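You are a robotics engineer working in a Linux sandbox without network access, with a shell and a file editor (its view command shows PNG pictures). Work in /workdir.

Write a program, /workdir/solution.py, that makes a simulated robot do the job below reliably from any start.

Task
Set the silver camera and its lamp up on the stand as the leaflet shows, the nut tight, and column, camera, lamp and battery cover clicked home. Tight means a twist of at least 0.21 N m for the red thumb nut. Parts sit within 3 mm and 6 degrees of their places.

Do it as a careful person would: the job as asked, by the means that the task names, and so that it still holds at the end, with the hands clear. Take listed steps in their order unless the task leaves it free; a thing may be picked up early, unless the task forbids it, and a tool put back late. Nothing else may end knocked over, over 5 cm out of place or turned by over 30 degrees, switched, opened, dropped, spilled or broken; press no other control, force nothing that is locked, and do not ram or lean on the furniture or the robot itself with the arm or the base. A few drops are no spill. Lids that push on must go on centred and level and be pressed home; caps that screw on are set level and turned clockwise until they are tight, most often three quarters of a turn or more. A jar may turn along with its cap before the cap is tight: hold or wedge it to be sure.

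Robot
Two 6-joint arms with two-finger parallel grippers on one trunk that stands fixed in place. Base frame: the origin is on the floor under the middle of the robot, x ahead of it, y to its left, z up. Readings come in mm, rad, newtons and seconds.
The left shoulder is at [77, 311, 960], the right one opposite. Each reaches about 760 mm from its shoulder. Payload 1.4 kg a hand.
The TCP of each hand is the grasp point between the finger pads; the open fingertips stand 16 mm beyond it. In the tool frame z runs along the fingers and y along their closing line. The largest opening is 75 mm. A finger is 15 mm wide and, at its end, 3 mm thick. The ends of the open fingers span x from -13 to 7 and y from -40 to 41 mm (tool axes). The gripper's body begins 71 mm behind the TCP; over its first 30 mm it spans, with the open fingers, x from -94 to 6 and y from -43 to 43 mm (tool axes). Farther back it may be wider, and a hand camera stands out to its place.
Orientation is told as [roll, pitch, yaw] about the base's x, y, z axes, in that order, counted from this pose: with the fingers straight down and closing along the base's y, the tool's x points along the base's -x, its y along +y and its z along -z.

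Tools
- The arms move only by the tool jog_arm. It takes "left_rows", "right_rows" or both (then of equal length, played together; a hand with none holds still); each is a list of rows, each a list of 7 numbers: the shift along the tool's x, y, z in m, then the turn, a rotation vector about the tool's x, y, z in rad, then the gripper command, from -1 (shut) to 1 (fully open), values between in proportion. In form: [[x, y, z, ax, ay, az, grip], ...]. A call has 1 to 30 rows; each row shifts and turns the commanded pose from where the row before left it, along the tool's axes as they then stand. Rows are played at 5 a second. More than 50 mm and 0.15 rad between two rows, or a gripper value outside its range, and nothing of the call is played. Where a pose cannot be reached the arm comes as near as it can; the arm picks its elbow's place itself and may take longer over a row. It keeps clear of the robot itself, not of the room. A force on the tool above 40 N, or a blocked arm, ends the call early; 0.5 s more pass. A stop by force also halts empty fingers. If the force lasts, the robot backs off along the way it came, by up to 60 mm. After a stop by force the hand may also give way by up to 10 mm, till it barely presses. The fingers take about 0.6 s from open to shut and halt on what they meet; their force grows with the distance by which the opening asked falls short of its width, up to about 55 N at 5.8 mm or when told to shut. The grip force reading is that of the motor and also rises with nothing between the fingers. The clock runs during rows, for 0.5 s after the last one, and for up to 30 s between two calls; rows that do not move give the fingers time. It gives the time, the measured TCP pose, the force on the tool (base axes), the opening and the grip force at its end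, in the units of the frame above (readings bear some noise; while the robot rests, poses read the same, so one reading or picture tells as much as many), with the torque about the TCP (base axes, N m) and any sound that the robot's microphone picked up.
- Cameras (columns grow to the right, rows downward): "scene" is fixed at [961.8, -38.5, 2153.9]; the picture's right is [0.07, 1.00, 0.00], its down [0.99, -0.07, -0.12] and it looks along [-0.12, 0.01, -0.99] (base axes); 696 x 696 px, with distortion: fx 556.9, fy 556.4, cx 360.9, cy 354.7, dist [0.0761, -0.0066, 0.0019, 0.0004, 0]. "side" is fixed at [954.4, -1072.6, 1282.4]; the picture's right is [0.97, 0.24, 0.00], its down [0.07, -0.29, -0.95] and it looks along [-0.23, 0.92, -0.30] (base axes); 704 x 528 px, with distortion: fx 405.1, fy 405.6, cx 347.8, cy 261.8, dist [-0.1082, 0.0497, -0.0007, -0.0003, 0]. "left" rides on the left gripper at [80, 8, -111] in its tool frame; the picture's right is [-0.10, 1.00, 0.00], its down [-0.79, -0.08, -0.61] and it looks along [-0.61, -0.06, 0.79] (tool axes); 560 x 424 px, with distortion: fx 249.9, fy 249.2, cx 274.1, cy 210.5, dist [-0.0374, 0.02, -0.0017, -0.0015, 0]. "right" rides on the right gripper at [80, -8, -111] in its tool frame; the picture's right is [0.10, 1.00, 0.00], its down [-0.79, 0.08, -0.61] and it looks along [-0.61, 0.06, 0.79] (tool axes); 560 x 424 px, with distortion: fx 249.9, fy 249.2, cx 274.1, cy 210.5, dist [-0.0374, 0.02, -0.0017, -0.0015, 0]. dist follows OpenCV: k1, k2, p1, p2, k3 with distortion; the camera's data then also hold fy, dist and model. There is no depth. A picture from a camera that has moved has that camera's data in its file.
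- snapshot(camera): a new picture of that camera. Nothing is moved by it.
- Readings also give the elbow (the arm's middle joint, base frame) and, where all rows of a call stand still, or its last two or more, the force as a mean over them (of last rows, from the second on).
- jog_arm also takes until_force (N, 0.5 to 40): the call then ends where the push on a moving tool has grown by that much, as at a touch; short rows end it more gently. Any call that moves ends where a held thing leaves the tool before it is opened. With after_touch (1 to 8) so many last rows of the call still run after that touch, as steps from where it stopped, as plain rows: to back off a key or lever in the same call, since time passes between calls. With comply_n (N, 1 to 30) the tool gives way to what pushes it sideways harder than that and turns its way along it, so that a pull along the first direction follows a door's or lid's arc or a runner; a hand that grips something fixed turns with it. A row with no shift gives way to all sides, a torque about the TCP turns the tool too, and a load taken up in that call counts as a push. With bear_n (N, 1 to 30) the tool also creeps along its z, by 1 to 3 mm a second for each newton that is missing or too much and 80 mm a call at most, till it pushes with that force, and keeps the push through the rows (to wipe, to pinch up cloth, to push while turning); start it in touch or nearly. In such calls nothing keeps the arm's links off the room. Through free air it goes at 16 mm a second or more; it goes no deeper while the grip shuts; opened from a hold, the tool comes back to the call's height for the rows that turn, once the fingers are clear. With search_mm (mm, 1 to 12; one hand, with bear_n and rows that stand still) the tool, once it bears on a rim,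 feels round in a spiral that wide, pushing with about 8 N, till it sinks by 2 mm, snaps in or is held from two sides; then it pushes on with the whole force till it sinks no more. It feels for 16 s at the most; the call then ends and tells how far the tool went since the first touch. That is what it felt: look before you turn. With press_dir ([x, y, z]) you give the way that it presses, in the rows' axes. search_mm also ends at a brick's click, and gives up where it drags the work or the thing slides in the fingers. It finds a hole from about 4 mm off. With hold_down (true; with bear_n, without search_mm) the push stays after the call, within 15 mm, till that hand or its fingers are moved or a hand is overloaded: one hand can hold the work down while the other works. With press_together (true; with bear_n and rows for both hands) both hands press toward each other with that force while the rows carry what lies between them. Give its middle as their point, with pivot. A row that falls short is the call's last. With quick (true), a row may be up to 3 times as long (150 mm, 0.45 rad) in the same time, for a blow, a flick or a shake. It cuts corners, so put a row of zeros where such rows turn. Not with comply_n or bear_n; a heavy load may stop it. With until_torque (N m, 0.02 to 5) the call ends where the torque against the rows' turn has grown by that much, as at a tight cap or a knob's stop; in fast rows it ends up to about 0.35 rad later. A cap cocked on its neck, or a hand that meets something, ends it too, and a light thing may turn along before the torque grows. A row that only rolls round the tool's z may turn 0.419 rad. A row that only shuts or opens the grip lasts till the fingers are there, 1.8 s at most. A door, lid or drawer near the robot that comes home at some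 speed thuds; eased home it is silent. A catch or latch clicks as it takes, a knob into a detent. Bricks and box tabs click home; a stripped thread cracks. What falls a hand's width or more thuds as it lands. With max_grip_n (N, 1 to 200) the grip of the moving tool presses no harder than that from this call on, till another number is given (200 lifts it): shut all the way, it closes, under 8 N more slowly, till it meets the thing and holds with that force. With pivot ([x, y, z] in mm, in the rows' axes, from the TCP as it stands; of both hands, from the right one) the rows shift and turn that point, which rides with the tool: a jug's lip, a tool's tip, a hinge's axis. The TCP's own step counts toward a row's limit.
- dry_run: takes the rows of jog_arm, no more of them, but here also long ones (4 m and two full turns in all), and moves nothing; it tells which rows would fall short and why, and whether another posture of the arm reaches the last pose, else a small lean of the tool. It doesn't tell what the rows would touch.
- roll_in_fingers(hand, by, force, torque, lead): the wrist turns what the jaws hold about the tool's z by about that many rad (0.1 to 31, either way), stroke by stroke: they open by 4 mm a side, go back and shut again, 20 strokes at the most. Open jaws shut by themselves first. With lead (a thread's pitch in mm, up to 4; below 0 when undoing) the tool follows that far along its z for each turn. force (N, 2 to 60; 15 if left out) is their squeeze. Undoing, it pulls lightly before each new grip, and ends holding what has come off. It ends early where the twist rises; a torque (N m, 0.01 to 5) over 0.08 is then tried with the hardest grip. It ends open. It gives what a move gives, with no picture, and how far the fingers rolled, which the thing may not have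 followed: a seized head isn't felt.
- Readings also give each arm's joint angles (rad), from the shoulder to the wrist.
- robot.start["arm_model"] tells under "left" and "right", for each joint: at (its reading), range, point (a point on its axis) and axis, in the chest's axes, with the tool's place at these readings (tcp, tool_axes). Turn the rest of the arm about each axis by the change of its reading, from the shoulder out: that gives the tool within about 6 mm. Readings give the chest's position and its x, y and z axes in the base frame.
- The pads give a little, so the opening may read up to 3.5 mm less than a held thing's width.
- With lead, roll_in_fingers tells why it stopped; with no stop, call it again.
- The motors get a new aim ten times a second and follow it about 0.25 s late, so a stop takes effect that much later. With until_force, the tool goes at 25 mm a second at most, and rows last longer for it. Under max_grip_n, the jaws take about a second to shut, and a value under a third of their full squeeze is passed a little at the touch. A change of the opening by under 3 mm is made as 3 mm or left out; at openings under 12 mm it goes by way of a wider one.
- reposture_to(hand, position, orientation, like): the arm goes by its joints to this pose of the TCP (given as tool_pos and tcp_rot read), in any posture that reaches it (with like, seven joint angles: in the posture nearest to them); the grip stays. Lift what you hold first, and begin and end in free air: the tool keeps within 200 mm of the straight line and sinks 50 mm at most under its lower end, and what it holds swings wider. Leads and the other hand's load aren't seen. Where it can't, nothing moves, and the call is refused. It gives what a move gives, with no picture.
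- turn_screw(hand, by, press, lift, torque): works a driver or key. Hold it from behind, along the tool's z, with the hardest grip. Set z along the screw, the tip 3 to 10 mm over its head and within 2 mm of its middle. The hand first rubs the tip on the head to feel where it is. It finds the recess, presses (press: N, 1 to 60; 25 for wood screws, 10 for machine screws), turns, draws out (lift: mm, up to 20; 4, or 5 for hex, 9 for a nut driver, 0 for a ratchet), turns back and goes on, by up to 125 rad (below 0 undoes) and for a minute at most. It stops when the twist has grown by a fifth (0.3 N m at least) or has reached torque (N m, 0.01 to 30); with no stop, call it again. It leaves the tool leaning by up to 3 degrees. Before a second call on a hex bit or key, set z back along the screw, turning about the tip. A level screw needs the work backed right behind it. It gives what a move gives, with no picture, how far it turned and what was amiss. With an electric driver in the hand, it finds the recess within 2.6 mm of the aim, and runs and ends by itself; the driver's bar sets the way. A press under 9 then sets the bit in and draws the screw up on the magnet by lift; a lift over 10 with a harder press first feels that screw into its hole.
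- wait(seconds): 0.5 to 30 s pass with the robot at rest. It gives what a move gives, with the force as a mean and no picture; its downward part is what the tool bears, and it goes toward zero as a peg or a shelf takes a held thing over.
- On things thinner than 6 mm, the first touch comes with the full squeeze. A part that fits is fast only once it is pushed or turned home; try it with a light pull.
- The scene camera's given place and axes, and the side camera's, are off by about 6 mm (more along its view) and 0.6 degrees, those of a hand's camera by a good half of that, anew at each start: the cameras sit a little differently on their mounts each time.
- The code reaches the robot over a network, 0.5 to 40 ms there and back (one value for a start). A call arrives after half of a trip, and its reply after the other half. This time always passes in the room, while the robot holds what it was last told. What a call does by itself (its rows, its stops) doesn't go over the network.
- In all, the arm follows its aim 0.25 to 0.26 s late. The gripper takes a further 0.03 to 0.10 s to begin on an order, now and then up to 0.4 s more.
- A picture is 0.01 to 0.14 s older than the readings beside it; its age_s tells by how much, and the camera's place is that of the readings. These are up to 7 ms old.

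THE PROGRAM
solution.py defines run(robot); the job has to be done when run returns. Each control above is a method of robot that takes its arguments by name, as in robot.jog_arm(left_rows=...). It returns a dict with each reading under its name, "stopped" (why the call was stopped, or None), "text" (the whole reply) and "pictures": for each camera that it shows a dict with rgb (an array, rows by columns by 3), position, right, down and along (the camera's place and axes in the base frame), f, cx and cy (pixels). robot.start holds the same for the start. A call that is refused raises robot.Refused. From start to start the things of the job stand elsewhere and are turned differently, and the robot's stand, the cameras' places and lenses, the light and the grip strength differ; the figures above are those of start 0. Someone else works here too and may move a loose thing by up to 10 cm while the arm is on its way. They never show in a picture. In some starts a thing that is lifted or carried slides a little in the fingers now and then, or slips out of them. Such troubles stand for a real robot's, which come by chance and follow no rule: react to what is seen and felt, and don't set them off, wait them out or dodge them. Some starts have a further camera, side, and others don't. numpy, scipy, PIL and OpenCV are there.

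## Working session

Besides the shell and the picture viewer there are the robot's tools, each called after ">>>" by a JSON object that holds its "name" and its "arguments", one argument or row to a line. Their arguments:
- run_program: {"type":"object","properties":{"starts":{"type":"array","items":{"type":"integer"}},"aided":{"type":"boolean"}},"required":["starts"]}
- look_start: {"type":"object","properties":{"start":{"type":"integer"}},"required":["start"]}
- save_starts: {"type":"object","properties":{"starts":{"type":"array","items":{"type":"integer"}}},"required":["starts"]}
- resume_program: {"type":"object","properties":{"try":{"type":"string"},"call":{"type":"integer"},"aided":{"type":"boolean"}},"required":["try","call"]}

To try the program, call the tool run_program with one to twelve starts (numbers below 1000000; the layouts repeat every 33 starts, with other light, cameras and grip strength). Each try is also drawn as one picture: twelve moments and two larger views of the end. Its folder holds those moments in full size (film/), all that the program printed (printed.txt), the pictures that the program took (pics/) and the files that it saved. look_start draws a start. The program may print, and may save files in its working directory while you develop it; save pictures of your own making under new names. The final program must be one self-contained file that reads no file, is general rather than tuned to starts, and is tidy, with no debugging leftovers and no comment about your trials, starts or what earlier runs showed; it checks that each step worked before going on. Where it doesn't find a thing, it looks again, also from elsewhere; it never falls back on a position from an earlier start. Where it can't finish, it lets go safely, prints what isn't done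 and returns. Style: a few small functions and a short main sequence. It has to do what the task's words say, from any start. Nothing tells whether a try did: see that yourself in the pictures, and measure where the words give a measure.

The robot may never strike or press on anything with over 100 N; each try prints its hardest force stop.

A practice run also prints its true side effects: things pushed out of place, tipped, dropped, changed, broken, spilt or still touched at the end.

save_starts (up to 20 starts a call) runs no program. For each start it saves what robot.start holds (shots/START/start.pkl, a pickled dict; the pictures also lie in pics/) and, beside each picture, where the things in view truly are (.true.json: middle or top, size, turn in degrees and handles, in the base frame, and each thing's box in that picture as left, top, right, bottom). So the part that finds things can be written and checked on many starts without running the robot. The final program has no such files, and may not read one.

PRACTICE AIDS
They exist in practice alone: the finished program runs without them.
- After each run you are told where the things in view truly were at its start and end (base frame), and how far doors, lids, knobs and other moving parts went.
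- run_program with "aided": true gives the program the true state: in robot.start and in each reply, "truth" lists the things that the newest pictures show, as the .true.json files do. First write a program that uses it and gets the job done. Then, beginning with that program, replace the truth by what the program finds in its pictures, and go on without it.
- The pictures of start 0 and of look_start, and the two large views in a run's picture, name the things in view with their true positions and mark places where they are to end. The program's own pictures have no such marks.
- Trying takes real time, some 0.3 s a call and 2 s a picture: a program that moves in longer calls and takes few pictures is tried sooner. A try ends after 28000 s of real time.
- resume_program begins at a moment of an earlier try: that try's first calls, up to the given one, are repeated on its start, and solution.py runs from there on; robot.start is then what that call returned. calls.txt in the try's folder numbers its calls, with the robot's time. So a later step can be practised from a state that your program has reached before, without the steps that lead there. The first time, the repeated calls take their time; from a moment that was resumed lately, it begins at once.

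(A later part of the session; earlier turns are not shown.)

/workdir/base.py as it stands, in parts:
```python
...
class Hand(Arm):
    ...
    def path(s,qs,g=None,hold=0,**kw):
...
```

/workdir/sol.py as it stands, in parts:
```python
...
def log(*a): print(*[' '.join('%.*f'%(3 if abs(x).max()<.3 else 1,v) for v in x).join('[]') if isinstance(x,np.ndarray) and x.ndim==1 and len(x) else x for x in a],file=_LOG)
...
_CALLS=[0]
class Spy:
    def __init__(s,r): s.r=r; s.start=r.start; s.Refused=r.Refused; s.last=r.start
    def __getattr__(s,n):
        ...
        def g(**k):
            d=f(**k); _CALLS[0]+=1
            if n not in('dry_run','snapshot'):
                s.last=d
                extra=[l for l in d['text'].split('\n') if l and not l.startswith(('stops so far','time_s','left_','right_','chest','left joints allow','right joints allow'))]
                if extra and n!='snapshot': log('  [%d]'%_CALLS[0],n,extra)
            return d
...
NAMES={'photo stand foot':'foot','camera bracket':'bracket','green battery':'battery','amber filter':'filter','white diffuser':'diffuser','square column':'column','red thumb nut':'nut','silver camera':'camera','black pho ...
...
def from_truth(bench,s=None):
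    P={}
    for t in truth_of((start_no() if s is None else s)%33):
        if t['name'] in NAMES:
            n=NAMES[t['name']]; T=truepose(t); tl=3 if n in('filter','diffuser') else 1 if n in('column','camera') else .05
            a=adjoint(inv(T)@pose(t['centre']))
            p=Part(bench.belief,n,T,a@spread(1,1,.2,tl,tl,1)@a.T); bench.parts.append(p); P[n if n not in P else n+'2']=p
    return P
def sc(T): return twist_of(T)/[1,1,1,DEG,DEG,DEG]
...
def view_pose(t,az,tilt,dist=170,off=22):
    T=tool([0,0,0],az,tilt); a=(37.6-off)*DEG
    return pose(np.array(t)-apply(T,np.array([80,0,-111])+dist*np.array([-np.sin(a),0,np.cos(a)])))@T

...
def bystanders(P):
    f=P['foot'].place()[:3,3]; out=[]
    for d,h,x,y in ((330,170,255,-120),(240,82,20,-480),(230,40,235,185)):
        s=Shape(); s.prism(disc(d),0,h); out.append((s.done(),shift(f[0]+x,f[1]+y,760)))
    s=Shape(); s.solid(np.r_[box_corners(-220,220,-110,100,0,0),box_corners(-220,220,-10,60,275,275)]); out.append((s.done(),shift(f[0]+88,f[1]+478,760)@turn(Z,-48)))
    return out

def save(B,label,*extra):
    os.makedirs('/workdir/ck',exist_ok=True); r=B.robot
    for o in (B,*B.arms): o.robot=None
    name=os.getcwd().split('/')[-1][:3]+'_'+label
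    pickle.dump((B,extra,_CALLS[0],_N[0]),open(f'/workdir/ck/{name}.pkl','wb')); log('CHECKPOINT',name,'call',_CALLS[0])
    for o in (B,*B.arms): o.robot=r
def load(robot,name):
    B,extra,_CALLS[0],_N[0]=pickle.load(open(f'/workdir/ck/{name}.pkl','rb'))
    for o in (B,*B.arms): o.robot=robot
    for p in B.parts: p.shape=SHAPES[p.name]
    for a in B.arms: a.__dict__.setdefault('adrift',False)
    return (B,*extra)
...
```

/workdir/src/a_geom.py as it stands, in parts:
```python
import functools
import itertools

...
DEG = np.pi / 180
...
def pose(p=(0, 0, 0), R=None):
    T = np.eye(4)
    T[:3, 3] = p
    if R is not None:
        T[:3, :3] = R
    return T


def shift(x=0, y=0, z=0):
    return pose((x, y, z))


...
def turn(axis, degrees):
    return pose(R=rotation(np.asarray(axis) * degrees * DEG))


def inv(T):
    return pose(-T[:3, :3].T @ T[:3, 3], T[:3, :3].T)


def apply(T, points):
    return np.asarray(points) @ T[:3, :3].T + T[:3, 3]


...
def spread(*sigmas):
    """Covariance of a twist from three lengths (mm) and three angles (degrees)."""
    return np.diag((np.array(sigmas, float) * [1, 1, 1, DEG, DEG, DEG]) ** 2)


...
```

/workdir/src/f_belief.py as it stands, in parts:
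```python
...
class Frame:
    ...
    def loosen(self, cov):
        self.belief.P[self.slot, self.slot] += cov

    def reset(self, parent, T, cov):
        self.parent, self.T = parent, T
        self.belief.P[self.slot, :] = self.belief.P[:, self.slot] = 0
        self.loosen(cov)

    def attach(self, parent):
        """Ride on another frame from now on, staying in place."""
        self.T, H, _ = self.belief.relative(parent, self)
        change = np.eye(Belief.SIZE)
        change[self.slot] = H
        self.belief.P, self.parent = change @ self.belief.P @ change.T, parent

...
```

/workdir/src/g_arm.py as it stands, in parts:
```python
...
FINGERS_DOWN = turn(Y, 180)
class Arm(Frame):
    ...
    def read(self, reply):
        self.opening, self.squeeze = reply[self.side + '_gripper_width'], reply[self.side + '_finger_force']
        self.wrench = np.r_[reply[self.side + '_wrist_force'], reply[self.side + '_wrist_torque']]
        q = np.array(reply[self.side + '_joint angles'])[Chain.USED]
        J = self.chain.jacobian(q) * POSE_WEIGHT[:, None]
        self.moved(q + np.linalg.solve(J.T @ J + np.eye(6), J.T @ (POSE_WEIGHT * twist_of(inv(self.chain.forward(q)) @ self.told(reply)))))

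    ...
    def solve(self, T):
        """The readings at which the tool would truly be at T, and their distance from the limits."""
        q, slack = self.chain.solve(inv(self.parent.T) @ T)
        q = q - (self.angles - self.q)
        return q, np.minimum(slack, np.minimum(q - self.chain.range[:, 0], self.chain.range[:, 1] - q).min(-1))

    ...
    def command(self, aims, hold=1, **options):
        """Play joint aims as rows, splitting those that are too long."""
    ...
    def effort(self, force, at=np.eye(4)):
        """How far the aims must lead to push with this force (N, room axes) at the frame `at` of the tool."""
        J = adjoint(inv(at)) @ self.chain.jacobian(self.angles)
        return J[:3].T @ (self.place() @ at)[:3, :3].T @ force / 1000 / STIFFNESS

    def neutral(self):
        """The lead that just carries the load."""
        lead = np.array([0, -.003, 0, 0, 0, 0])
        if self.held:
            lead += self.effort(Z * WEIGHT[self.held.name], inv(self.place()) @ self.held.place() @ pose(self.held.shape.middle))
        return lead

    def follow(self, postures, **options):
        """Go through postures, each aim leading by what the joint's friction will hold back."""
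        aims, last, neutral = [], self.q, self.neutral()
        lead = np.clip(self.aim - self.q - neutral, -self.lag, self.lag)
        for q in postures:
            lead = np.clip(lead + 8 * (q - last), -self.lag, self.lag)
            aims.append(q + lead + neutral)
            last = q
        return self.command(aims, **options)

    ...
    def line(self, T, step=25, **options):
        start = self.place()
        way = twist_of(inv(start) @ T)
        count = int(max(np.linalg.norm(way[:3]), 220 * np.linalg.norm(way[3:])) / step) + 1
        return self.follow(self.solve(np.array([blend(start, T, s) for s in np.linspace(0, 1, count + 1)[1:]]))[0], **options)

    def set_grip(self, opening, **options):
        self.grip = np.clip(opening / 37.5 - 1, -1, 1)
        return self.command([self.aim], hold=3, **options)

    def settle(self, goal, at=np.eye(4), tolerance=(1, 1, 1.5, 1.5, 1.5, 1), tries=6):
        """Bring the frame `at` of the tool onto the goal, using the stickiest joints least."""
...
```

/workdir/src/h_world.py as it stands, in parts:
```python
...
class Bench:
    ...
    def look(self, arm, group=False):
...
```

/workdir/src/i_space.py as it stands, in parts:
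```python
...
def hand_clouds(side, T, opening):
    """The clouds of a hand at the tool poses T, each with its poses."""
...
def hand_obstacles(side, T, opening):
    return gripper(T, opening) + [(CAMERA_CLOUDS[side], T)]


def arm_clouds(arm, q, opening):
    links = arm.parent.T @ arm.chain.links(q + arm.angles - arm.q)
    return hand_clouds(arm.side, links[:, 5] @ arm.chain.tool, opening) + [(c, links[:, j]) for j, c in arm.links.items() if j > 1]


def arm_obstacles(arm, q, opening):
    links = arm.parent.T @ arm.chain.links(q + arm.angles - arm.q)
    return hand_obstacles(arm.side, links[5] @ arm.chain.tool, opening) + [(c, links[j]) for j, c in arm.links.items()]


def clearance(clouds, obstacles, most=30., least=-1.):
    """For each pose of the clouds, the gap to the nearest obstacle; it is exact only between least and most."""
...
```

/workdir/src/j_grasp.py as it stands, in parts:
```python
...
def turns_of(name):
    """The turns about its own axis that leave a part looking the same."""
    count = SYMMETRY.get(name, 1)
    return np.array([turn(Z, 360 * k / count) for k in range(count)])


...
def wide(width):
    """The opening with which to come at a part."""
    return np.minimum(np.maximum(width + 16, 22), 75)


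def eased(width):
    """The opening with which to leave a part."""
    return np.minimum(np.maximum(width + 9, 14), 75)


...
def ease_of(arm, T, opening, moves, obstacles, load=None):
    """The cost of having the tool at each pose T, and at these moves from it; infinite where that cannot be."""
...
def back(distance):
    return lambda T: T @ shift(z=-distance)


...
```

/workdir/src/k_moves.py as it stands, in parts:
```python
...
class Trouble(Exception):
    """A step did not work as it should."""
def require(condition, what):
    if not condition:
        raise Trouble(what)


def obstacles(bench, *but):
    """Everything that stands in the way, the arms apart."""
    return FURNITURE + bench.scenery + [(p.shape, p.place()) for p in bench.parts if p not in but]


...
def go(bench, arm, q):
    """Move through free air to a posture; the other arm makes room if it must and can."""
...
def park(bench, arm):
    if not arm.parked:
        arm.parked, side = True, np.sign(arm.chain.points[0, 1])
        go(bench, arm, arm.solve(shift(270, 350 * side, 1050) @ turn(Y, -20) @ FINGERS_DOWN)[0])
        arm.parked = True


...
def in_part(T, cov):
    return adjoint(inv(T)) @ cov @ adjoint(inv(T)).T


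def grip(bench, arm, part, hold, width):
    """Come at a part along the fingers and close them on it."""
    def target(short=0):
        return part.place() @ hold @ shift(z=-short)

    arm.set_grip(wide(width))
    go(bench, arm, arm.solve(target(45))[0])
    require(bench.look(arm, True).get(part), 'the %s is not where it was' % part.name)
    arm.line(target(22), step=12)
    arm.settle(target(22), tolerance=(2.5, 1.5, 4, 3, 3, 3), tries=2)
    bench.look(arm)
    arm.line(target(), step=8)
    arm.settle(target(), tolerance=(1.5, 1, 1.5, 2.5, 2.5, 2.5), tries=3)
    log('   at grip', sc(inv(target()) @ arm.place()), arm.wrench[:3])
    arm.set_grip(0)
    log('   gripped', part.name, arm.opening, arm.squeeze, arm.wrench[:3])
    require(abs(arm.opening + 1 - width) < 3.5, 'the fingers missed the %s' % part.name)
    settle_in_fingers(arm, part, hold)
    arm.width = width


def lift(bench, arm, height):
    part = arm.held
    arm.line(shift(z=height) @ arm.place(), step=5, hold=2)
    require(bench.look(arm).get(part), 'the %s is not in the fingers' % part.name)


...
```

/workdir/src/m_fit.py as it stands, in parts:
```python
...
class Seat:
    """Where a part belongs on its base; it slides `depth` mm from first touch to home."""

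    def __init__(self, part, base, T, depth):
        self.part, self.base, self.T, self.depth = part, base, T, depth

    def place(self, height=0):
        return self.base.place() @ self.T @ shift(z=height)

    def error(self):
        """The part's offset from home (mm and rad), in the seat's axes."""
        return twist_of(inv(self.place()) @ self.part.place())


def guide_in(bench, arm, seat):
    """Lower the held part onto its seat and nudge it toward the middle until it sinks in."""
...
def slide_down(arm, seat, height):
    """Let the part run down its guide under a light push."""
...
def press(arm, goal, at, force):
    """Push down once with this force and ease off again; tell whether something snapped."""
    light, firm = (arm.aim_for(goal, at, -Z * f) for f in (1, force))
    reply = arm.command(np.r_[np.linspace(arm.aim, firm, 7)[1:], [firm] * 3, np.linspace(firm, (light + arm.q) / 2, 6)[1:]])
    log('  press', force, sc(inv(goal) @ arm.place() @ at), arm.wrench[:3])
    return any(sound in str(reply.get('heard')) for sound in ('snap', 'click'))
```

```bash
cd /workdir && grep -c heard runs/026_start8/log.txt; cat > src/l_route.py <<'E'
# ---------------------------------------------------------------- from where a part lies to its seat, by one hand or both

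RANDOM = np.random.default_rng(0)
MEETINGS = np.array([pose(p, R) for p, R in zip(RANDOM.uniform([330, -90, 990], [450, 90, 1110], (6000, 3)),
                                               Rotation.random(6000, random_state=0).as_matrix())])
Hold = collections.namedtuple('Hold', 'arm T width meeting', defaults=[None])


def picking(bench, arm, part, T, width):
    return ease_of(arm, part.place() @ T, wide(width), [back(0), back(45), up(35)], obstacles(bench, part))


def placing(bench, arm, seat, T, width):
    """For each hold: the cost of seating the part with it, the turn to give the part, and the height to let go at."""
    turns, costs = turns_of(seat.part.name), []
    poses = (seat.place() @ turns[:, None] @ T).reshape(-1, 4, 4)
    for height in seat.drops:
        moves = [up(height), lambda P: up(height)(back(40)(P)), up(seat.depth + 22)]
        costs.append(ease_of(arm, poses, np.tile(eased(width), len(turns)), moves, obstacles(bench, seat.part)) + .03 * height)
    costs = np.reshape(costs, (-1, len(T)))
    height, which = np.divmod(costs.argmin(0), len(turns))
    return costs.min(0), turns[which], np.array(seat.drops)[height]


def beside(giver, T, width):
    """The cost of each of the other hand's holds while the giver still holds on."""
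    side, gaps = giver.arm.other.side, np.full(len(T), 12.)
    for mine, theirs, opening, other_opening in ((0, 0, eased(giver.width), wide(width)), (0, 22, giver.width, wide(width)),
                                                 (20, 0, eased(giver.width), width), (0, 45, giver.width, wide(width))):
        ok = gaps > 4
        hand = hand_obstacles(giver.arm.side, giver.T @ shift(z=-mine), opening)
        gaps[ok] = np.minimum(gaps[ok], clearance(hand_clouds(side, T[ok] @ shift(z=-theirs), other_opening[ok]), hand, 12, 4))
    return np.where(gaps > 4, .08 * (12 - gaps), np.inf)


def meeting(bench, part, giver, taker):
    """A pose of the part in free air at which both hands can hold it, or None."""
    solved = [hold.arm.solve(MEETINGS @ hold.T @ shift(z=-away)) for hold in (giver, taker) for away in (0, 45)]
    slack = np.min([slack for _, slack in solved], 0)
    for i in [i for i in np.argsort(-slack)[:25] if slack[i] > .15]:
        mine, theirs = (np.array([q[i] for q, _ in pair]) for pair in (solved[:2], solved[2:]))
        links = arm_obstacles(giver.arm, mine[0], giver.width)[-3:]
        if (clearance(arm_clouds(giver.arm, mine, 75), obstacles(bench, part)).min() > 25
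                and clearance(arm_clouds(taker.arm, theirs, 75), obstacles(bench, part) + links).min() > 25):
            return MEETINGS[i]
    return None


def likeliest(costs, count):
    """The indices of some of the cheapest options, shuffled a little so that they differ."""
    return [i for i in np.argsort(costs + RANDOM.uniform(0, .25, len(costs)))[:count] if np.isfinite(costs[i])]


def plan_route(bench, seat):
    """The holds, one after the other, by which a part gets to its seat; it may be in a hand already."""
    part, grasps = seat.part, GRASPS(seat.part.name)
    turns = turns_of(part.name)
    T, width, own = (turns[:, None] @ grasps.T).reshape(-1, 4, 4), np.tile(grasps.width, len(turns)), np.tile(grasps.cost, len(turns))
    ends = {arm: np.tile(placing(bench, arm, seat, grasps.T, grasps.width)[0], len(turns)) for arm in bench.arms}

    def onward(giver, hand_overs):
        costs = own + (ends[giver.arm.other] if hand_overs == 1 else 0)
        some = np.array(likeliest(costs, 500), int)
        costs = costs[some] + beside(giver, T[some], width[some])
        for k in likeliest(costs, 12):
            taker = Hold(giver.arm.other, T[some[k]], width[some[k]])
            place = meeting(bench, part, giver, taker)
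            rest = None if place is None else onward(taker, 1) if hand_overs > 1 else (0, [])
            if rest:
                return costs[k] + rest[0] + .7, [taker._replace(meeting=place)] + rest[1]
        return None

    routes, firsts = [], []
    for arm in bench.arms:
        if arm.held is part:
            hold = Hold(arm, inv(part.T), arm.width)
            firsts.append((0, hold))
            routes.append((placing(bench, arm, seat, hold.T[None], np.array([hold.width]))[0][0], [hold]))
        elif arm.other.held is not part:
            costs = picking(bench, arm, part, T, width) + own
            firsts += [(costs[i], Hold(arm, T[i], width[i])) for i in likeliest(costs, 14)]
            routes += [(costs[i] + ends[arm][i], [Hold(arm, T[i], width[i])]) for i in [np.argmin(costs + ends[arm])]]
    routes = [route for route in routes if np.isfinite(route[0])]
    for hand_overs in (1, 2):
        if not routes:
            found = ((cost, hold, onward(hold, hand_overs)) for cost, hold in sorted(firsts, key=lambda first: first[0]))
            routes = list(itertools.islice(((cost + rest[0], [hold] + rest[1]) for cost, hold, rest in found if rest), 5))
    require(routes, 'no way to bring the %s to its place' % part.name)
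    cost, route = min(routes, key=lambda route: route[0])
    log('ROUTE', part.name, '%.2f' % cost, *[x for h in route for x in (h.arm.side, h.width, (h.T @ inv(FINGERTIP))[:3, 3], h.T[:3, 2])])
    return route


def hand_over(bench, taker):
    giver = taker.arm.other
    part = giver.held
    go(bench, giver, giver.solve(taker.meeting @ inv(part.T))[0])
    check_held(bench, giver)
    grip(bench, taker.arm, part, taker.T, taker.width)
    giver.held = None
    withdraw(giver)
    check_held(bench, taker.arm)
    park(bench, giver)


def fetch(bench, seat):
    """Get the part into a hand that can seat it, and return that arm."""
    route = plan_route(bench, seat)
    arm = route[0].arm
    if not arm.held:
        park(bench, arm.other)
        grip(bench, arm, seat.part, route[0].T, route[0].width)
        lift(bench, arm, 35)
    for hold in route[1:]:
        hand_over(bench, hold)
    return route[-1].arm
E
python3 - <<'E'
s=open('/workdir/src/a_geom.py').read()
s=s.replace("import functools\n","import collections\nimport functools\n",1)
open('/workdir/src/a_geom.py','w').write(s)
s=open('/workdir/src/k_moves.py').read()
a=s.index("def lift(")
s=s[:a]+'''def check_held(bench, arm):
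    """See how the part sits in the fingers; it may have slid since the last look."""
    part = arm.held
    require(abs(arm.opening + 1 - arm.width) < 4, 'the %s has left the fingers' % part.name)
    for slid in (1, 4):
        part.loosen(in_part(part.T, spread(slid, .1, slid, .3, 2 * slid, .3)))
        if bench.look(arm).get(part):
            return
    raise Trouble('the %s is not seen in the fingers' % part.name)


def lift(bench, arm, height):
    arm.line(shift(z=height) @ arm.place(), step=5, hold=2)
    check_held(bench, arm)


def withdraw(arm):
    """Open the fingers a little and draw them back."""
    arm.set_grip(eased(arm.width))
    arm.line(arm.place() @ shift(z=-40), step=10, hold=2)


def let_go(arm, base):
    arm.held.attach(base)
    arm.held = None
    arm.command([arm.q + arm.neutral()])
    withdraw(arm)
'''
s=s.replace("def grip(bench, arm, part, hold, width):","def grip(bench, arm, part, hold, width, force=200):").replace("    arm.set_grip(0)\n","    arm.set_grip(0, max_grip_n=force)\n")
open('/workdir/src/k_moves.py','w').write(s)

s=open('/workdir/src/m_fit.py').read()
s=s.replace('''    """Where a part belongs on its base; it slides `depth` mm from first touch to home."""

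    def __init__(self, part, base, T, depth):
        self.part, self.base, self.T, self.depth = part, base, T, depth
''','''    """Where a part belongs on its base. It slides `depth` mm from first touch to home, and may drop the last few."""

    def __init__(self, part, base, place, depth, drops=(0,), snaps=False):
        self.part, self.base, self.T, self.depth, self.drops, self.snaps = part, base, pose(place), depth, drops, snaps
''')
s+='''

def press_home(arm, seat):
    require(any(press(arm, seat.place(), seat.part.T, force) for force in (14, 19, 24, 29)), 'the %s does not click' % seat.part.name)


def check_seated(bench, arm, seat):
    """Look at the part on its base; from then on it is known to be home."""
    part = seat.part
    part.loosen(spread(1, 1, 1 + max(seat.drops) / 2, 1.5, 1.5, 1.5))
    seen = bench.look(arm).get(part)
    error = seat.error()
    log('  seated', part.name, bool(seen), error / [1, 1, 1, DEG, DEG, DEG])
    require(seen and abs(error[:3]).max() < 2.5 and abs(error[3:5]).max() < 4 * DEG, 'the %s is not home' % part.name)
    part.reset(seat.base, seat.T, spread(.2, .2, .2, .2, .2, .5))


def put_in(bench, arm, seat):
    """Carry the held part to its seat, guide it in and let go."""
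    part = seat.part
    cost, which, drop = (a[0] for a in placing(bench, arm, seat, inv(part.T)[None], np.array([arm.width])))
    require(np.isfinite(cost), 'the %s is held awkwardly' % part.name)
    seat.T = seat.T @ which
    park(bench, arm.other)
    go(bench, arm, arm.solve(seat.place(seat.depth + 22) @ inv(part.T))[0])
    check_held(bench, arm)
    guide_in(bench, arm, seat)
    slide_down(arm, seat, drop + 3 * seat.snaps)
    if seat.snaps:
        press_home(arm, seat)
    let_go(arm, seat.base)
    part.T = part.T @ shift(z=-drop)
    bench.foot.loosen(ON_TABLE)
    check_seated(bench, arm, seat)


# ---------------------------------------------------------------- the thumb nut

def nut_hold(azimuth, tilt):
    return shift(z=10) @ turn(Z, azimuth) @ turn(Y, -tilt) @ FINGERS_DOWN @ FINGERTIP


def plan_strokes(bench, nut):
    """The arm and the holds, 20 degrees apart and clockwise, that give the longest free stroke."""
    options = []
    for arm, tilt in itertools.product(bench.arms, (30, 38, 45, 52, 60)):
        holds = np.array([inv(pose(R=nut.place()[:3, :3])) @ nut_hold(a, tilt) for a in range(180, -180, -5)])
        costs = ease_of(arm, nut.place() @ holds, np.full(len(holds), 46), [back(0), back(45), up(-7)], obstacles(bench, nut))
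        for free, run in itertools.groupby(range(len(holds)), lambda i: costs[i] < .3):
            run = list(run)
            margin = max(len(run) - 25, 0) // 2
            options.append((free * min(len(run), 29) - abs(tilt - 42) / 10, arm, holds[run[margin:margin + 25:4]]))
    _, arm, holds = max(options, key=lambda option: option[0])
    require(len(holds) > 1, 'no room to turn the nut')
    return arm, holds


def twist_by(arm, nut, hold, degrees, push=0):
    """Turn the hand about the nut's axis, from the hold on; return the torque that is then felt."""
    steps = np.linspace(0, degrees, int(abs(degrees) / 7) + 2)[1:]
    arm.follow(arm.solve(np.array([nut.place() @ turn(Z, a) @ hold for a in steps]))[0], push=-Z * push)
    return arm.wrench[5]


def screw_tight(bench, nut):
    """Run the nut down stroke by stroke, and in small steps once the twist grows, until it is tight."""
    arm, holds = plan_strokes(bench, nut)
    park(bench, arm.other)
    approach(bench, arm, nut, holds[0], 30)
    idle = [[] for _ in holds]
    for stroke in range(240 // len(holds)):
        arm.set_grip(0, max_grip_n=30)
        require(abs(arm.opening - 29) < 3, 'the fingers missed the nut')
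        turned, felt = 0, []
        while turned < 20 * (len(holds) - 1):
            readings = idle[round(turned / 20)]
            step = 4 if felt and felt[-1] > .12 else 20 - turned % 20
            torque = twist_by(arm, nut, turn(Z, -turned) @ holds[0], -step, 4 if step == 4 else 1)
            turned += step
            felt.append(torque - np.median(readings or [torque]))
            if felt[-1] < .08:
                readings.append(torque)
            if np.mean(felt[-2:]) > .33:
                break
        log('  stroke', stroke, np.array(felt) / 10, arm.squeeze, sc(inv(nut.place() @ turn(Z, -turned) @ holds[0]) @ arm.place())[:3])
        arm.command([arm.q + arm.neutral()])
        if np.mean(felt[-2:]) > .33:
            arm.width = 30
            withdraw(arm)
            return
        arm.set_grip(42)
        nut.T = nut.T @ shift(z=-min(turned / 360, nut.T[2, 3] - 9.1))
        twist_by(arm, nut, turn(Z, -turned) @ holds[0], turned)
        bench.foot.loosen(ON_TABLE)
        bench.look(arm)
        arm.settle(nut.place() @ holds[0], tolerance=(1.5, 1, 1.5, 2.5, 2.5, 2.5), tries=3)
    raise Trouble('the nut does not get tight')


def seats_of(parts):
    """The leaflet's steps, in their order."""
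    foot, bracket, lamp = parts['foot'], parts['bracket'], parts['lamp']
    return [Seat(parts['column'], foot, (0, 0, 12.3), 32.7, snaps=True),
            Seat(bracket, foot, (0, 0, 122.5), 7),
            Seat(parts['nut'], bracket, (0, 0, 14.5), 5.3),
            Seat(lamp, bracket, (60, 0, 9.1), 7.9, snaps=True),
            Seat(parts['battery'], lamp, (15, 0, 29), 41, (3, 8, 14)),
            Seat(parts['battery2'], lamp, (-15, 0, 29), 41, (3, 8, 14)),
            Seat(parts['cover'], lamp, (0, 0, 70), 8, snaps=True),
            Seat(parts['filter'], lamp, (0, -20, 4.3), 57.7, (0, 6, 14)),
            Seat(parts['diffuser'], lamp, (0, -28, 4.3), 57.7, (0, 6, 14)),
            Seat(parts['camera'], bracket, (-68, 0, 9.1), 7.9, snaps=True)]
'''
open('/workdir/src/m_fit.py','w').write(s)
s=open('/workdir/src/k_moves.py').read()
s=s.replace('''def grip(bench, arm, part, hold, width, force=200):
    """Come at a part along the fingers and close them on it."""
''','''def approach(bench, arm, part, hold, width):
    """Come at a part along the open fingers, until it is between them."""
''').replace('''    arm.set_grip(0, max_grip_n=force)
''','''

def grip(bench, arm, part, hold, width):
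    approach(bench, arm, part, hold, width)
    arm.set_grip(0, max_grip_n=200)
''')
open('/workdir/src/k_moves.py','w').write(s)
s=open('/workdir/src/g_arm.py').read()
s=s.replace("def follow(self, postures, **options):","def follow(self, postures, push=np.zeros(3), **options):").replace("aims, last, neutral = [], self.q, self.neutral()\n","aims, last, neutral = [], self.q, self.neutral() + self.effort(push)\n")
open('/workdir/src/g_arm.py','w').write(s)
E
cat >> sol.py <<'E'
def begin(robot,s=None):
    B=Bench(robot); P=from_truth(B,s); B.scenery=bystanders(P); B.foot=foot=P['foot']
    if foot.T[0,1]<0: foot.T=foot.T@turn(Z,180)
    return B,P,seats_of(P)
def steps(B,P,seats,first,last=10):
    for k,seat in list(enumerate(seats))[first:last]:
        log('==== STEP',k,seat.part.name,'call',_CALLS[0],time.strftime('%X'))
        arm=fetch(B,seat); save(B,'%dheld'%k,P,seats)
        put_in(B,arm,seat)
        if seat.part.name=='nut': save(B,'2on',P,seats); screw_tight(B,seat.part)
        save(B,'%ddone'%k,P,seats)
E
cat > solution.py <<'E'
import sys; sys.path.insert(0,'/workdir')
from sol import *
def run(robot):
    robot=Spy(robot); B,P,seats=begin(robot); R=B.right; L=B.left
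    park(B,L); park(B,R)
    go(B,R,R.solve(view_pose(B.foot.place()[:3,3]+[-30,-60,40],30,25,260))[0]); B.look(R,True)
    steps(B,P,seats,0)
E
```

```text
0
```

>>> {"name": "run_program", "arguments": {
  "starts": [8]
}}

```text
start 8: the program crashed; ended at 55 s after 24 calls; force stops 0; side effects: ps column is still touched; picture: runs/027_start8/film.png
truly, at the start (base frame, mm): photo stand foot middle [511.0, 58.0, 782.0], turned -80.0 degrees; camera bracket middle [368.0, 78.0, 782.0], turned -94.0 degrees; green battery middle [582.0, -73.0, 785.0], turned 56.0 degrees; green battery middle [366.0, -298.0, 785.0], turned -147.0 degrees; amber filter middle [405.0, -130.0, 807.0], turned -90.0 degrees; white diffuser middle [408.0, -220.0, 816.0], turned -90.0 degrees; square column middle [486.0, -115.0, 831.0], turned -90.0 degrees; red thumb nut middle [394.0, 252.0, 768.0], turned 117.0 degrees; silver camera middle [537.0, 244.0, 790.0], turned -90.0 degrees; black photo lamp middle [468.0, 281.0, 795.0], turned -97.0 degrees; blue battery cover middle [354.0, 329.0, 766.0], turned 85.0 degrees; bracket rest middle [368.0, 78.0, 767.0], turned -94.0 degrees; blue washing bowl middle [540.0, -430.0, 801.0], turned 0.0 degrees; camera parts holder middle [441.0, -175.0, 771.0], turned -90.0 degrees; photo stand leaflet middle [605.0, 528.0, 893.0], turned -48.0 degrees
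truly, at the end (base frame, mm): photo stand foot middle [481.0, 108.0, 782.0], turned -80.0 degrees; camera bracket middle [368.0, 78.0, 782.0], turned -94.0 degrees; green battery middle [582.0, -73.0, 785.0], turned 56.0 degrees; green battery middle [366.0, -298.0, 785.0], turned -147.0 degrees; amber filter middle [405.0, -130.0, 807.0], turned -90.0 degrees; white diffuser middle [408.0, -220.0, 816.0], turned -90.0 degrees; square column middle [504.0, 53.0, 837.0], turned -80.0 degrees; red thumb nut middle [394.0, 252.0, 768.0], turned 117.0 degrees; silver camera middle [537.0, 244.0, 790.0], turned -90.0 degrees; black photo lamp middle [468.0, 281.0, 795.0], turned -97.0 degrees; blue battery cover middle [354.0, 329.0, 766.0], turned 85.0 degrees; bracket rest middle [368.0, 78.0, 767.0], turned -94.0 degrees; camera parts holder middle [441.0, -175.0, 771.0], turned -90.0 degrees; glass cake dome middle [770.0, -80.0, 862.0], turned 0.0 degrees; side plate middle [760.0, 240.0, 789.0], turned -25.0 degrees; side plate middle [760.0, 240.0, 782.0], turned 2.0 degrees
Traceback (most recent call last):
  File "solution.py", line 7, in run
    steps(B,P,seats,0)
    ~~~~~^^^^^^^^^^^^^
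  File "/workdir/sol.py", line 90, in steps
    put_in(B,arm,seat)
    ~~~~~~^^^^^^^^^^^^
  File "/workdir/src/m_fit.py", line 89, in put_in
    press_home(arm, seat)
    ~~~~~~~~~~^^^^^^^^^^^
  File "/workdir/src/m_fit.py", line 63, in press_home
    require(any(press(arm, seat.place(), seat.part.T, force) for force in (14, 19, 24, 29)), 'the %s does not click' % seat.part.name)
    ~~~~~~~^^^^^^^^^^^^^^^^^^^^^^^^^^^^^^^^^^^^^^^^^^^^^^^^^^^^^^^^^^^^^^^^^^^^^^^^^^^^^^^^^^^^^^^^^^^^^^^^^^^^^^^^^^^^^^^^^^^^^^^^^^^
  File "/workdir/src/k_moves.py", line 9, in require
    raise Trouble(what)
sol.Trouble: the column does not click
```

```bash
cd /workdir && cut -c1-200 runs/027_start8/log.txt | grep -v 'fit \|pic o\|group\|STOP\|settled\|CHECK\|at grip'; cat runs/027_start8/printed.txt | tail -5
```

```text
==== STEP 0 column call 4 16:16:57
ROUTE column 0.14 right 22 [0.0 0.0 55.0] [0.0 0.6 -0.8]
   gripped column 21.4 54.1 [-3.5 -1.4 -0.2]
  hover [-0.3 -0.9 35.8 -0.2 -0.0 0.2]
  feel 0 [4.0 -4.0 25.6 -0.9 -0.6 0.2] [0.4 0.4 1.4]
  slide [4.0 -4.0 25.6 -0.9 -0.6 0.2] [0.4 0.4 1.4]
  slide [6.8 -11.8 2.8 -2.5 -1.5 0.0] [-0.8 -1.0 4.1]
  press 14 [7.2 -9.3 2.7 -1.7 -1.4 -0.2] [-6.9 -5.5 1.6]
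  press 19 [6.0 -9.5 2.6 -1.6 -1.4 -0.1] [-4.4 -3.7 4.0]
  [23] jog_arm ['stopped in row 10 (right hand): the arm was blocked; the commanded pose is now the measured one']
  press 24 [6.1 -10.4 2.1 -1.6 -1.4 -0.0] [-1.2 0.3 4.1]
  [24] jog_arm ['stopped in row 8 (right hand): the arm was blocked; the commanded pose is now the measured one']
  press 29 [6.4 -11.1 0.3 -1.8 -1.3 0.1] [-0.6 0.1 4.7]
    require(any(press(arm, seat.place(), seat.part.T, force) for force in (14, 19, 24, 29)), 'the %s does not click' % seat.part.name)
    ~~~~~~~^^^^^^^^^^^^^^^^^^^^^^^^^^^^^^^^^^^^^^^^^^^^^^^^^^^^^^^^^^^^^^^^^^^^^^^^^^^^^^^^^^^^^^^^^^^^^^^^^^^^^^^^^^^^^^^^^^^^^^^^^^^
  File "/workdir/src/k_moves.py", line 9, in require
    raise Trouble(what)
sol.Trouble: the column does not click
```

```bash
cd /workdir && cut -c1-200 runs/027_start8/log.txt | grep 'fit \|pic o\|group' | head -40; python3 mont.py 3 0.4 n runs/027_start8/o00[1-6].jpg
```

```text
   group foot q 0.62 n 1273 s 1.9 [7.0 -17.7 -17.3 -3.3 -1.2 2.1]
  pic o001 call 4
   group foot q 0.47 n 1139 s 1.8 [-0.1 2.6 2.6 0.6 0.1 -0.1]
   fit foot False q 0.12 n 302 s 2.1 [-1.4 -2.0 -0.9 -0.1 -0.0 0.1]
  pic o002 call 7
   fit foot False q 0.16 n 299 s 4.5 [-4.3 1.4 5.7 0.6 0.5 0.3]
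  pic o003 call 9
   fit foot False q 0.12 n 321 s 1.4 [-0.1 -2.1 -2.0 -0.3 -0.1 0.1]
   fit column True q 0.87 n 82 s 1.0 [0.2 0.3 1.5 0.4 -0.1 0.0]
  pic o004 call 14
   fit foot False q 0.02 n 317 s 0.5 [0.251 -0.030 0.242 0.006 -0.060 0.027]
   fit column True q 0.93 n 82 s 0.3 [0.0 -0.6 0.3 -0.6 -0.0 -0.0]
  pic o005 call 16
   fit foot False q 0.04 n 281 s 0.3 [0.140 -0.001 0.065 -0.003 -0.024 -0.000]
   fit column True q 0.95 n 82 s 0.3 [-0.043 0.049 -0.080 -0.124 0.036 0.004]
  pic o006 call 18
```

View /workdir/v/a.png

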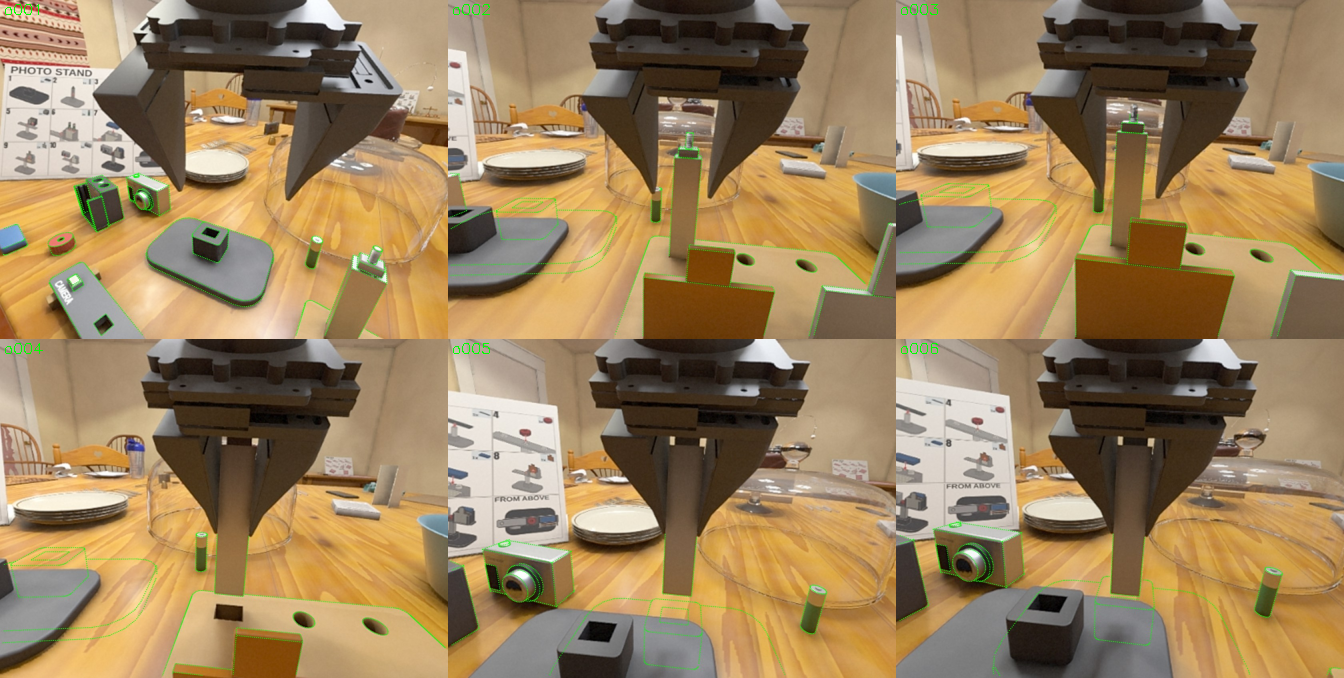

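```bash
cd /workdir && cat >> sol.py <<'E'
_look=Bench.look
def _aided_look(B,arm,group=False):
    fits=_look(B,arm,group); bad=[p for p,f in fits.items() if f is None and not p.parent]
    moved=False
    for p in bad:
        ts=[t for t in getattr(B.robot,'truth',None) or [] if NAMES.get(t['name'])==p.name]
        if ts:
            t=min(ts,key=lambda t:np.linalg.norm(t['centre']-apply(p.T,p.shape.middle))); d=np.array(t['centre'])-apply(p.T,p.shape.middle); d[2]=0
            if 12<np.linalg.norm(d)<120: log('MOVED',p.name,d,t['yaw']); p.T=pose(d)@p.T; p.loosen(spread(3,3,.1,.1,.1,3)); moved=True
    return _look(B,arm) if moved else fits
Bench.look=_aided_look
E
python3 - <<'E'
s=open('/workdir/sol.py').read()
s=s.replace("d=f(**k); _CALLS[0]+=1\n","d=f(**k); _CALLS[0]+=1\n            if n=='snapshot': s.truth=d.get('truth')\n").replace("s.last=r.start","s.last=r.start; s.truth=None")
open('/workdir/sol.py','w').write(s)
E
sed -i 's/(14, 19, 24, 29)/(15, 19, 23, 27)/' src/m_fit.py
cat > lg.sh <<'E'
#!/bin/bash
# lg.sh RUN [extra filter]
d=$(ls -d runs/$1* | tail -1); cut -c1-${W:-180} $d/log.txt | grep -v "^   fit \|pic o\|group\|STOP\|settled\|at grip${2:+\\|$2}"; grep -v '^ *[~^]*$' $d/printed.txt | tail -3 | cut -c1-200
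E
chmod +x lg.sh
```

```text
(no output)
```

>>> {"name": "run_program", "arguments": {
  "starts": [8],
  "aided": true
}}

```text
start 8: the program crashed; ended at 162 s after 100 calls; force stops 0; side effects: none; picture: runs/028_start8/film.png
truly, at the start (base frame, mm): photo stand foot middle [511.0, 58.0, 782.0], turned -80.0 degrees; camera bracket middle [368.0, 78.0, 782.0], turned -94.0 degrees; green battery middle [582.0, -73.0, 785.0], turned 56.0 degrees; green battery middle [366.0, -298.0, 785.0], turned -147.0 degrees; amber filter middle [405.0, -130.0, 807.0], turned -90.0 degrees; white diffuser middle [408.0, -220.0, 816.0], turned -90.0 degrees; square column middle [486.0, -115.0, 831.0], turned -90.0 degrees; red thumb nut middle [394.0, 252.0, 768.0], turned 117.0 degrees; silver camera middle [537.0, 244.0, 790.0], turned -90.0 degrees; black photo lamp middle [468.0, 281.0, 795.0], turned -97.0 degrees; blue battery cover middle [354.0, 329.0, 766.0], turned 85.0 degrees; bracket rest middle [368.0, 78.0, 767.0], turned -94.0 degrees; blue washing bowl middle [540.0, -430.0, 801.0], turned 0.0 degrees; camera parts holder middle [441.0, -175.0, 771.0], turned -90.0 degrees; photo stand leaflet middle [605.0, 528.0, 893.0], turned -48.0 degrees
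truly, at the end (base frame, mm): photo stand foot middle [511.0, 58.0, 782.0], turned -80.0 degrees; camera bracket middle [511.0, 58.0, 891.0], turned -80.0 degrees; green battery middle [582.0, -73.0, 785.0], turned 56.0 degrees; green battery middle [366.0, -298.0, 785.0], turned -147.0 degrees; amber filter middle [405.0, -130.0, 807.0], turned -90.0 degrees; white diffuser middle [408.0, -220.0, 816.0], turned -90.0 degrees; square column middle [511.0, 58.0, 837.0], turned -80.0 degrees; red thumb nut middle [511.0, 58.0, 906.0], turned 120.0 degrees; silver camera middle [537.0, 244.0, 790.0], turned -90.0 degrees; black photo lamp middle [468.0, 281.0, 795.0], turned -97.0 degrees; blue battery cover middle [354.0, 329.0, 766.0], turned 85.0 degrees; bracket rest middle [368.0, 78.0, 767.0], turned -94.0 degrees; camera parts holder middle [441.0, -175.0, 771.0], turned -90.0 degrees; glass cake dome middle [770.0, -80.0, 862.0], turned 0.0 degrees; side plate middle [760.0, 240.0, 789.0], turned -25.0 degrees; side plate middle [760.0, 240.0, 782.0], turned 2.0 degrees
Traceback (most recent call last):
  File "solution.py", line 7, in run
    steps(B,P,seats,0)
    ~~~~~^^^^^^^^^^^^^
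  File "/workdir/sol.py", line 92, in steps
    if seat.part.name=='nut': save(B,'2on',P,seats); screw_tight(B,seat.part)
                                                     ~~~~~~~~~~~^^^^^^^^^^^^^
  File "/workdir/src/m_fit.py", line 126, in screw_tight
    arm, holds = plan_strokes(bench, nut)
                 ~~~~~~~~~~~~^^^^^^^^^^^^
  File "/workdir/src/m_fit.py", line 113, in plan_strokes
    require(len(holds) > 1, 'no room to turn the nut')
    ~~~~~~~^^^^^^^^^^^^^^^^^^^^^^^^^^^^^^^^^^^^^^^^^^^
  File "/workdir/src/k_moves.py", line 9, in require
    raise Trouble(what)
sol.Trouble: no room to turn the nut
```

```bash
cd /workdir && ./lg.sh 028
```

```text
==== STEP 0 column call 4 16:18:44
ROUTE column 0.14 right 22 [0.0 0.0 55.0] [0.0 0.6 -0.8]
   gripped column 21.4 54.1 [-0.6 0.5 -0.3]
CHECKPOINT 028_0held call 16
  hover [0.9 -0.1 35.8 -0.3 -0.7 0.6]
  feel 0 [0.7 0.6 33.8 -0.1 -0.0 0.1] [6.1 6.1 -0.4]
  feel 1 [1.0 0.4 28.3 0.0 0.1 -0.0] [0.8 1.9 0.5]
  slide [1.0 0.4 28.3 0.0 0.1 -0.0] [0.8 1.9 0.5]
  slide [-0.3 -0.3 8.6 -0.3 -0.2 0.1] [1.2 0.6 1.9]
  slide [-0.8 -0.2 4.2 -0.1 0.0 0.1] [2.1 2.5 3.8]
  [34] jog_arm ['heard: snap']
  press 15 [-0.2 -0.1 2.7 -0.0 -0.0 -0.1] [-3.2 -2.7 2.0]
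  seated column True [0.0 -0.5 0.2 0.5 0.0 -0.3]
CHECKPOINT 028_0done call 38
==== STEP 1 bracket call 38 16:19:15
ROUTE bracket 0.33 left 36 [0.0 0.0 9.0] [0.6 0.0 -0.8]
   gripped bracket 35.5 53.2 [0.5 -0.5 0.6]
CHECKPOINT 028_1held call 53
  hover [0.7 -0.1 11.0 -0.3 0.1 -0.0]
  feel 0 [-1.5 -0.3 3.0 -0.4 0.3 0.2] [7.0 -1.8 -0.6]
  slide [-1.5 -0.3 3.0 -0.4 0.3 0.2] [7.0 -1.8 -0.6]
  slide [-0.5 -0.8 -0.5 0.1 -0.0 -0.0] [1.8 -0.5 0.7]
  seated bracket True [-0.5 -0.6 -0.2 -0.0 -0.1 -0.1]
CHECKPOINT 028_1done call 69
==== STEP 2 nut call 69 16:19:45
ROUTE nut 0.73 left 30 [0.0 0.0 10.0] [-0.5 0.1 -0.9]
   gripped nut 28.5 53.8 [-1.9 -0.6 -1.0]
CHECKPOINT 028_2held call 81
  hover [0.8 0.0 8.1 0.1 -0.5 0.1]
  feel 0 [2.1 0.6 5.4 0.2 -0.5 0.1] [6.1 -3.3 2.9]
  feel 1 [2.2 -0.3 5.4 -0.4 0.3 0.1] [5.5 -2.8 5.9]
  feel 2 [1.9 0.6 4.7 0.1 -0.3 0.0] [-7.7 4.2 2.1]
  feel 3 [-0.5 -0.4 -0.3 0.2 -0.3 0.0] [0.9 0.9 10.3]
  slide [-0.5 -0.4 -0.3 0.2 -0.3 0.0] [0.9 0.9 10.3]
  seated nut True [-0.4 -0.3 0.1 0.1 -0.2 -0.1]
CHECKPOINT 028_2on call 100
  File "/workdir/src/k_moves.py", line 9, in require
    raise Trouble(what)
sol.Trouble: no room to turn the nut
```

```bash
cd /workdir && python3 - <<'E'
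s=open('/workdir/src/m_fit.py').read()
s=s.replace("return shift(z=10) @ turn(Z, azimuth)","return shift(z=10.5) @ turn(Z, azimuth)").replace("up(-7)]","up(9.1 - nut.T[2, 3])]")
s=s.replace("lambda i: costs[i] < .3):","lambda i: costs[i] < np.inf):").replace("margin = max(len(run) - 25, 0) // 2","margin = max(len(run) - 25, 4) // 2").replace("holds[run[margin:margin + 25:4]]","holds[run[margin:-margin][:25:4]]")
open('/workdir/src/m_fit.py','w').write(s)
E
cat > solution.py <<'E'
import sys; sys.path.insert(0,'/workdir')
from sol import *
def run(robot):
    robot=Spy(robot); B,P,seats=load(robot,'028_2on'); R=B.right; L=B.left
    screw_tight(B,P['nut']); save(B,'2done',P,seats)
    steps(B,P,seats,3)
E
```

```text
(no output)
```

>>> {"name": "resume_program", "arguments": {
  "try": "028_start8",
  "call": 100,
  "aided": true
}}

```text
start 8: the program crashed; ended at 602 s after 290 calls; force stops 0; side effects: none; picture: runs/029_start8/film.png
truly, at the start (base frame, mm): photo stand foot middle [511.0, 58.0, 782.0], turned -80.0 degrees; camera bracket middle [368.0, 78.0, 782.0], turned -94.0 degrees; green battery middle [582.0, -73.0, 785.0], turned 56.0 degrees; green battery middle [366.0, -298.0, 785.0], turned -147.0 degrees; amber filter middle [405.0, -130.0, 807.0], turned -90.0 degrees; white diffuser middle [408.0, -220.0, 816.0], turned -90.0 degrees; square column middle [486.0, -115.0, 831.0], turned -90.0 degrees; red thumb nut middle [394.0, 252.0, 768.0], turned 117.0 degrees; silver camera middle [537.0, 244.0, 790.0], turned -90.0 degrees; black photo lamp middle [468.0, 281.0, 795.0], turned -97.0 degrees; blue battery cover middle [354.0, 329.0, 766.0], turned 85.0 degrees; bracket rest middle [368.0, 78.0, 767.0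], turned -94.0 degrees; blue washing bowl middle [540.0, -430.0, 801.0], turned 0.0 degrees; camera parts holder middle [441.0, -175.0, 771.0], turned -90.0 degrees; photo stand leaflet middle [605.0, 528.0, 893.0], turned -48.0 degrees
truly, at the end (base frame, mm): photo stand foot middle [511.0, 58.0, 782.0], turned -80.0 degrees; camera bracket middle [511.0, 58.0, 891.0], turned -80.0 degrees; green battery middle [582.0, -73.0, 785.0], turned 56.0 degrees; green battery middle [366.0, -298.0, 785.0], turned -147.0 degrees; amber filter middle [405.0, -130.0, 807.0], turned -90.0 degrees; white diffuser middle [408.0, -220.0, 816.0], turned -90.0 degrees; square column middle [511.0, 58.0, 837.0], turned -80.0 degrees; red thumb nut middle [511.0, 58.0, 900.0], turned 95.0 degrees; silver camera middle [537.0, 244.0, 790.0], turned -90.0 degrees; black photo lamp middle [512.0, -2.0, 926.0], turned -80.0 degrees; blue battery cover middle [354.0, 329.0, 766.0], turned 85.0 degrees; bracket rest middle [368.0, 78.0, 767.0], turned -94.0 degrees; camera parts holder middle [441.0, -175.0, 771.0], turned -90.0 degrees; glass cake dome middle [770.0, -80.0, 862.0], turned 0.0 degrees; blue washing bowl middle [540.0, -430.0, 801.0], turned 0.0 degrees; side plate middle [760.0, 240.0, 789.0], turned -25.0 degrees
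Traceback (most recent call last):
  File "solution.py", line 6, in run
    steps(B,P,seats,3)
    ~~~~~^^^^^^^^^^^^^
  File "/workdir/sol.py", line 90, in steps
    arm=fetch(B,seat); save(B,'%dheld'%k,P,seats)
  File "/workdir/src/l_route.py", line 108, in fetch
    route = plan_route(bench, seat)
  File "/workdir/src/l_route.py", line 88, in plan_route
    require(routes, 'no way to bring the %s to its place' % part.name)
    ~~~~~~~^^^^^^^^^^^^^^^^^^^^^^^^^^^^^^^^^^^^^^^^^^^^^^^^^^^^^^^^^^^
  File "/workdir/src/k_moves.py", line 9, in require
    raise Trouble(what)
sol.Trouble: no way to bring the battery to its place
```

```bash
cd /workdir && ./lg.sh 029
```

```text
  stroke 0 [0.000 0.000 0.000 0.000 0.000 0.000] 32.4 [1.3 0.2 0.4]
  stroke 1 [-0.004 0.003 0.000 -0.001 -0.001 0.002] 26.2 [1.7 0.3 1.1]
  stroke 2 [0.001 0.002 0.000 -0.003 -0.002 0.005] 25.8 [0.9 0.3 2.0]
  stroke 3 [-0.002 -0.004 0.004 -0.003 0.000 0.001] 26.3 [0.3 0.7 -0.2]
  stroke 4 [0.001 -0.002 0.003 0.002 -0.002 0.002] 27.1 [2.1 0.4 0.4]
  stroke 5 [-0.001 0.002 0.003 0.000 0.001 0.002] 26.2 [2.0 0.6 0.9]
  stroke 6 [0.002 0.000 -0.001 -0.003 -0.002 0.001] 31.8 [1.1 0.5 0.9]
  stroke 7 [-0.004 -0.004 0.001 0.000 0.004 -0.002] 26.5 [2.5 0.4 -0.2]
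  stroke 8 [0.004 0.001 -0.002 0.001 0.001 0.005] 27.5 [-2.0 0.3 -0.8]
  stroke 9 [0.000 0.003 0.003 -0.001 0.002 0.001] 25.5 [1.4 0.2 -1.5]
  stroke 10 [0.002 0.002 -0.001 0.001 0.001 -0.001] 26.7 [3.1 0.4 0.3]
  stroke 11 [0.002 0.000 0.001 0.000 -0.001 -0.004] 26.5 [0.5 0.2 1.3]
  stroke 12 [0.000 0.003 0.002 0.005 -0.001 0.005] 26.6 [2.3 0.6 0.9]
  stroke 13 [0.001 0.004 -0.002 0.002 -0.001 -0.001] 26.8 [3.7 0.2 0.4]
  stroke 14 [-0.002 -0.002 0.001 0.000 0.003 0.002] 26.1 [-0.9 0.3 -1.4]
  stroke 15 [0.002 0.002 0.002 0.000 -0.002 0.004] 25.7 [3.4 0.2 0.0]
  stroke 16 [-0.002 0.001 0.001 0.001 0.001 -0.003] 26.4 [3.2 0.4 -0.9]
  stroke 17 [-0.002 -0.005 -0.001 -0.001 0.003 0.003] 27.0 [1.6 0.3 -1.0]
  stroke 18 [0.000 0.013 0.011 0.034 0.039] 26.2 [-2.4 -0.2 -0.4]
CHECKPOINT 029_2done call 356
==== STEP 3 lamp call 356 16:25:40
ROUTE lamp 0.39 left 69.5 [0.0 6.0 58.0] [0.0 0.7 -0.7]
   gripped lamp 69.4 54.1 [-1.6 1.0 -0.2]
CHECKPOINT 029_3held call 370
  hover [-0.6 -0.7 10.5 -0.2 -0.0 -0.0]
  feel 0 [-1.1 -1.7 8.3 -0.2 0.1 0.0] [4.6 -2.8 4.5]
  feel 1 [-0.7 -2.1 8.5 0.2 -0.0 0.0] [6.1 -4.7 4.9]
  feel 2 [-1.9 -1.4 8.0 0.3 0.1 0.1] [-4.7 3.4 0.4]
  feel 3 [1.0 -0.2 1.8 -0.1 0.4 -0.1] [0.8 0.1 2.8]
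  slide [1.0 -0.2 1.8 -0.1 0.4 -0.1] [0.8 0.1 2.8]
  press 15 [0.4 -0.6 2.7 0.4 -0.2 0.0] [-3.1 3.5 -4.2]
  press 19 [1.3 -0.6 1.9 0.2 -0.0 0.0] [1.9 -1.5 3.6]
  press 23 [1.6 -0.3 1.7 0.4 -0.1 0.0] [0.5 -0.4 2.2]
  [386] jog_arm ['heard: snap']
  press 27 [0.8 0.0 0.6 0.3 -0.0 0.1] [-1.8 1.5 0.0]
  seated lamp True [-0.1 0.5 0.2 0.3 -0.1 0.2]
CHECKPOINT 029_3done call 390
==== STEP 4 battery call 390 16:26:22
  File "/workdir/src/k_moves.py", line 9, in require
    raise Trouble(what)
sol.Trouble: no way to bring the battery to its place
```

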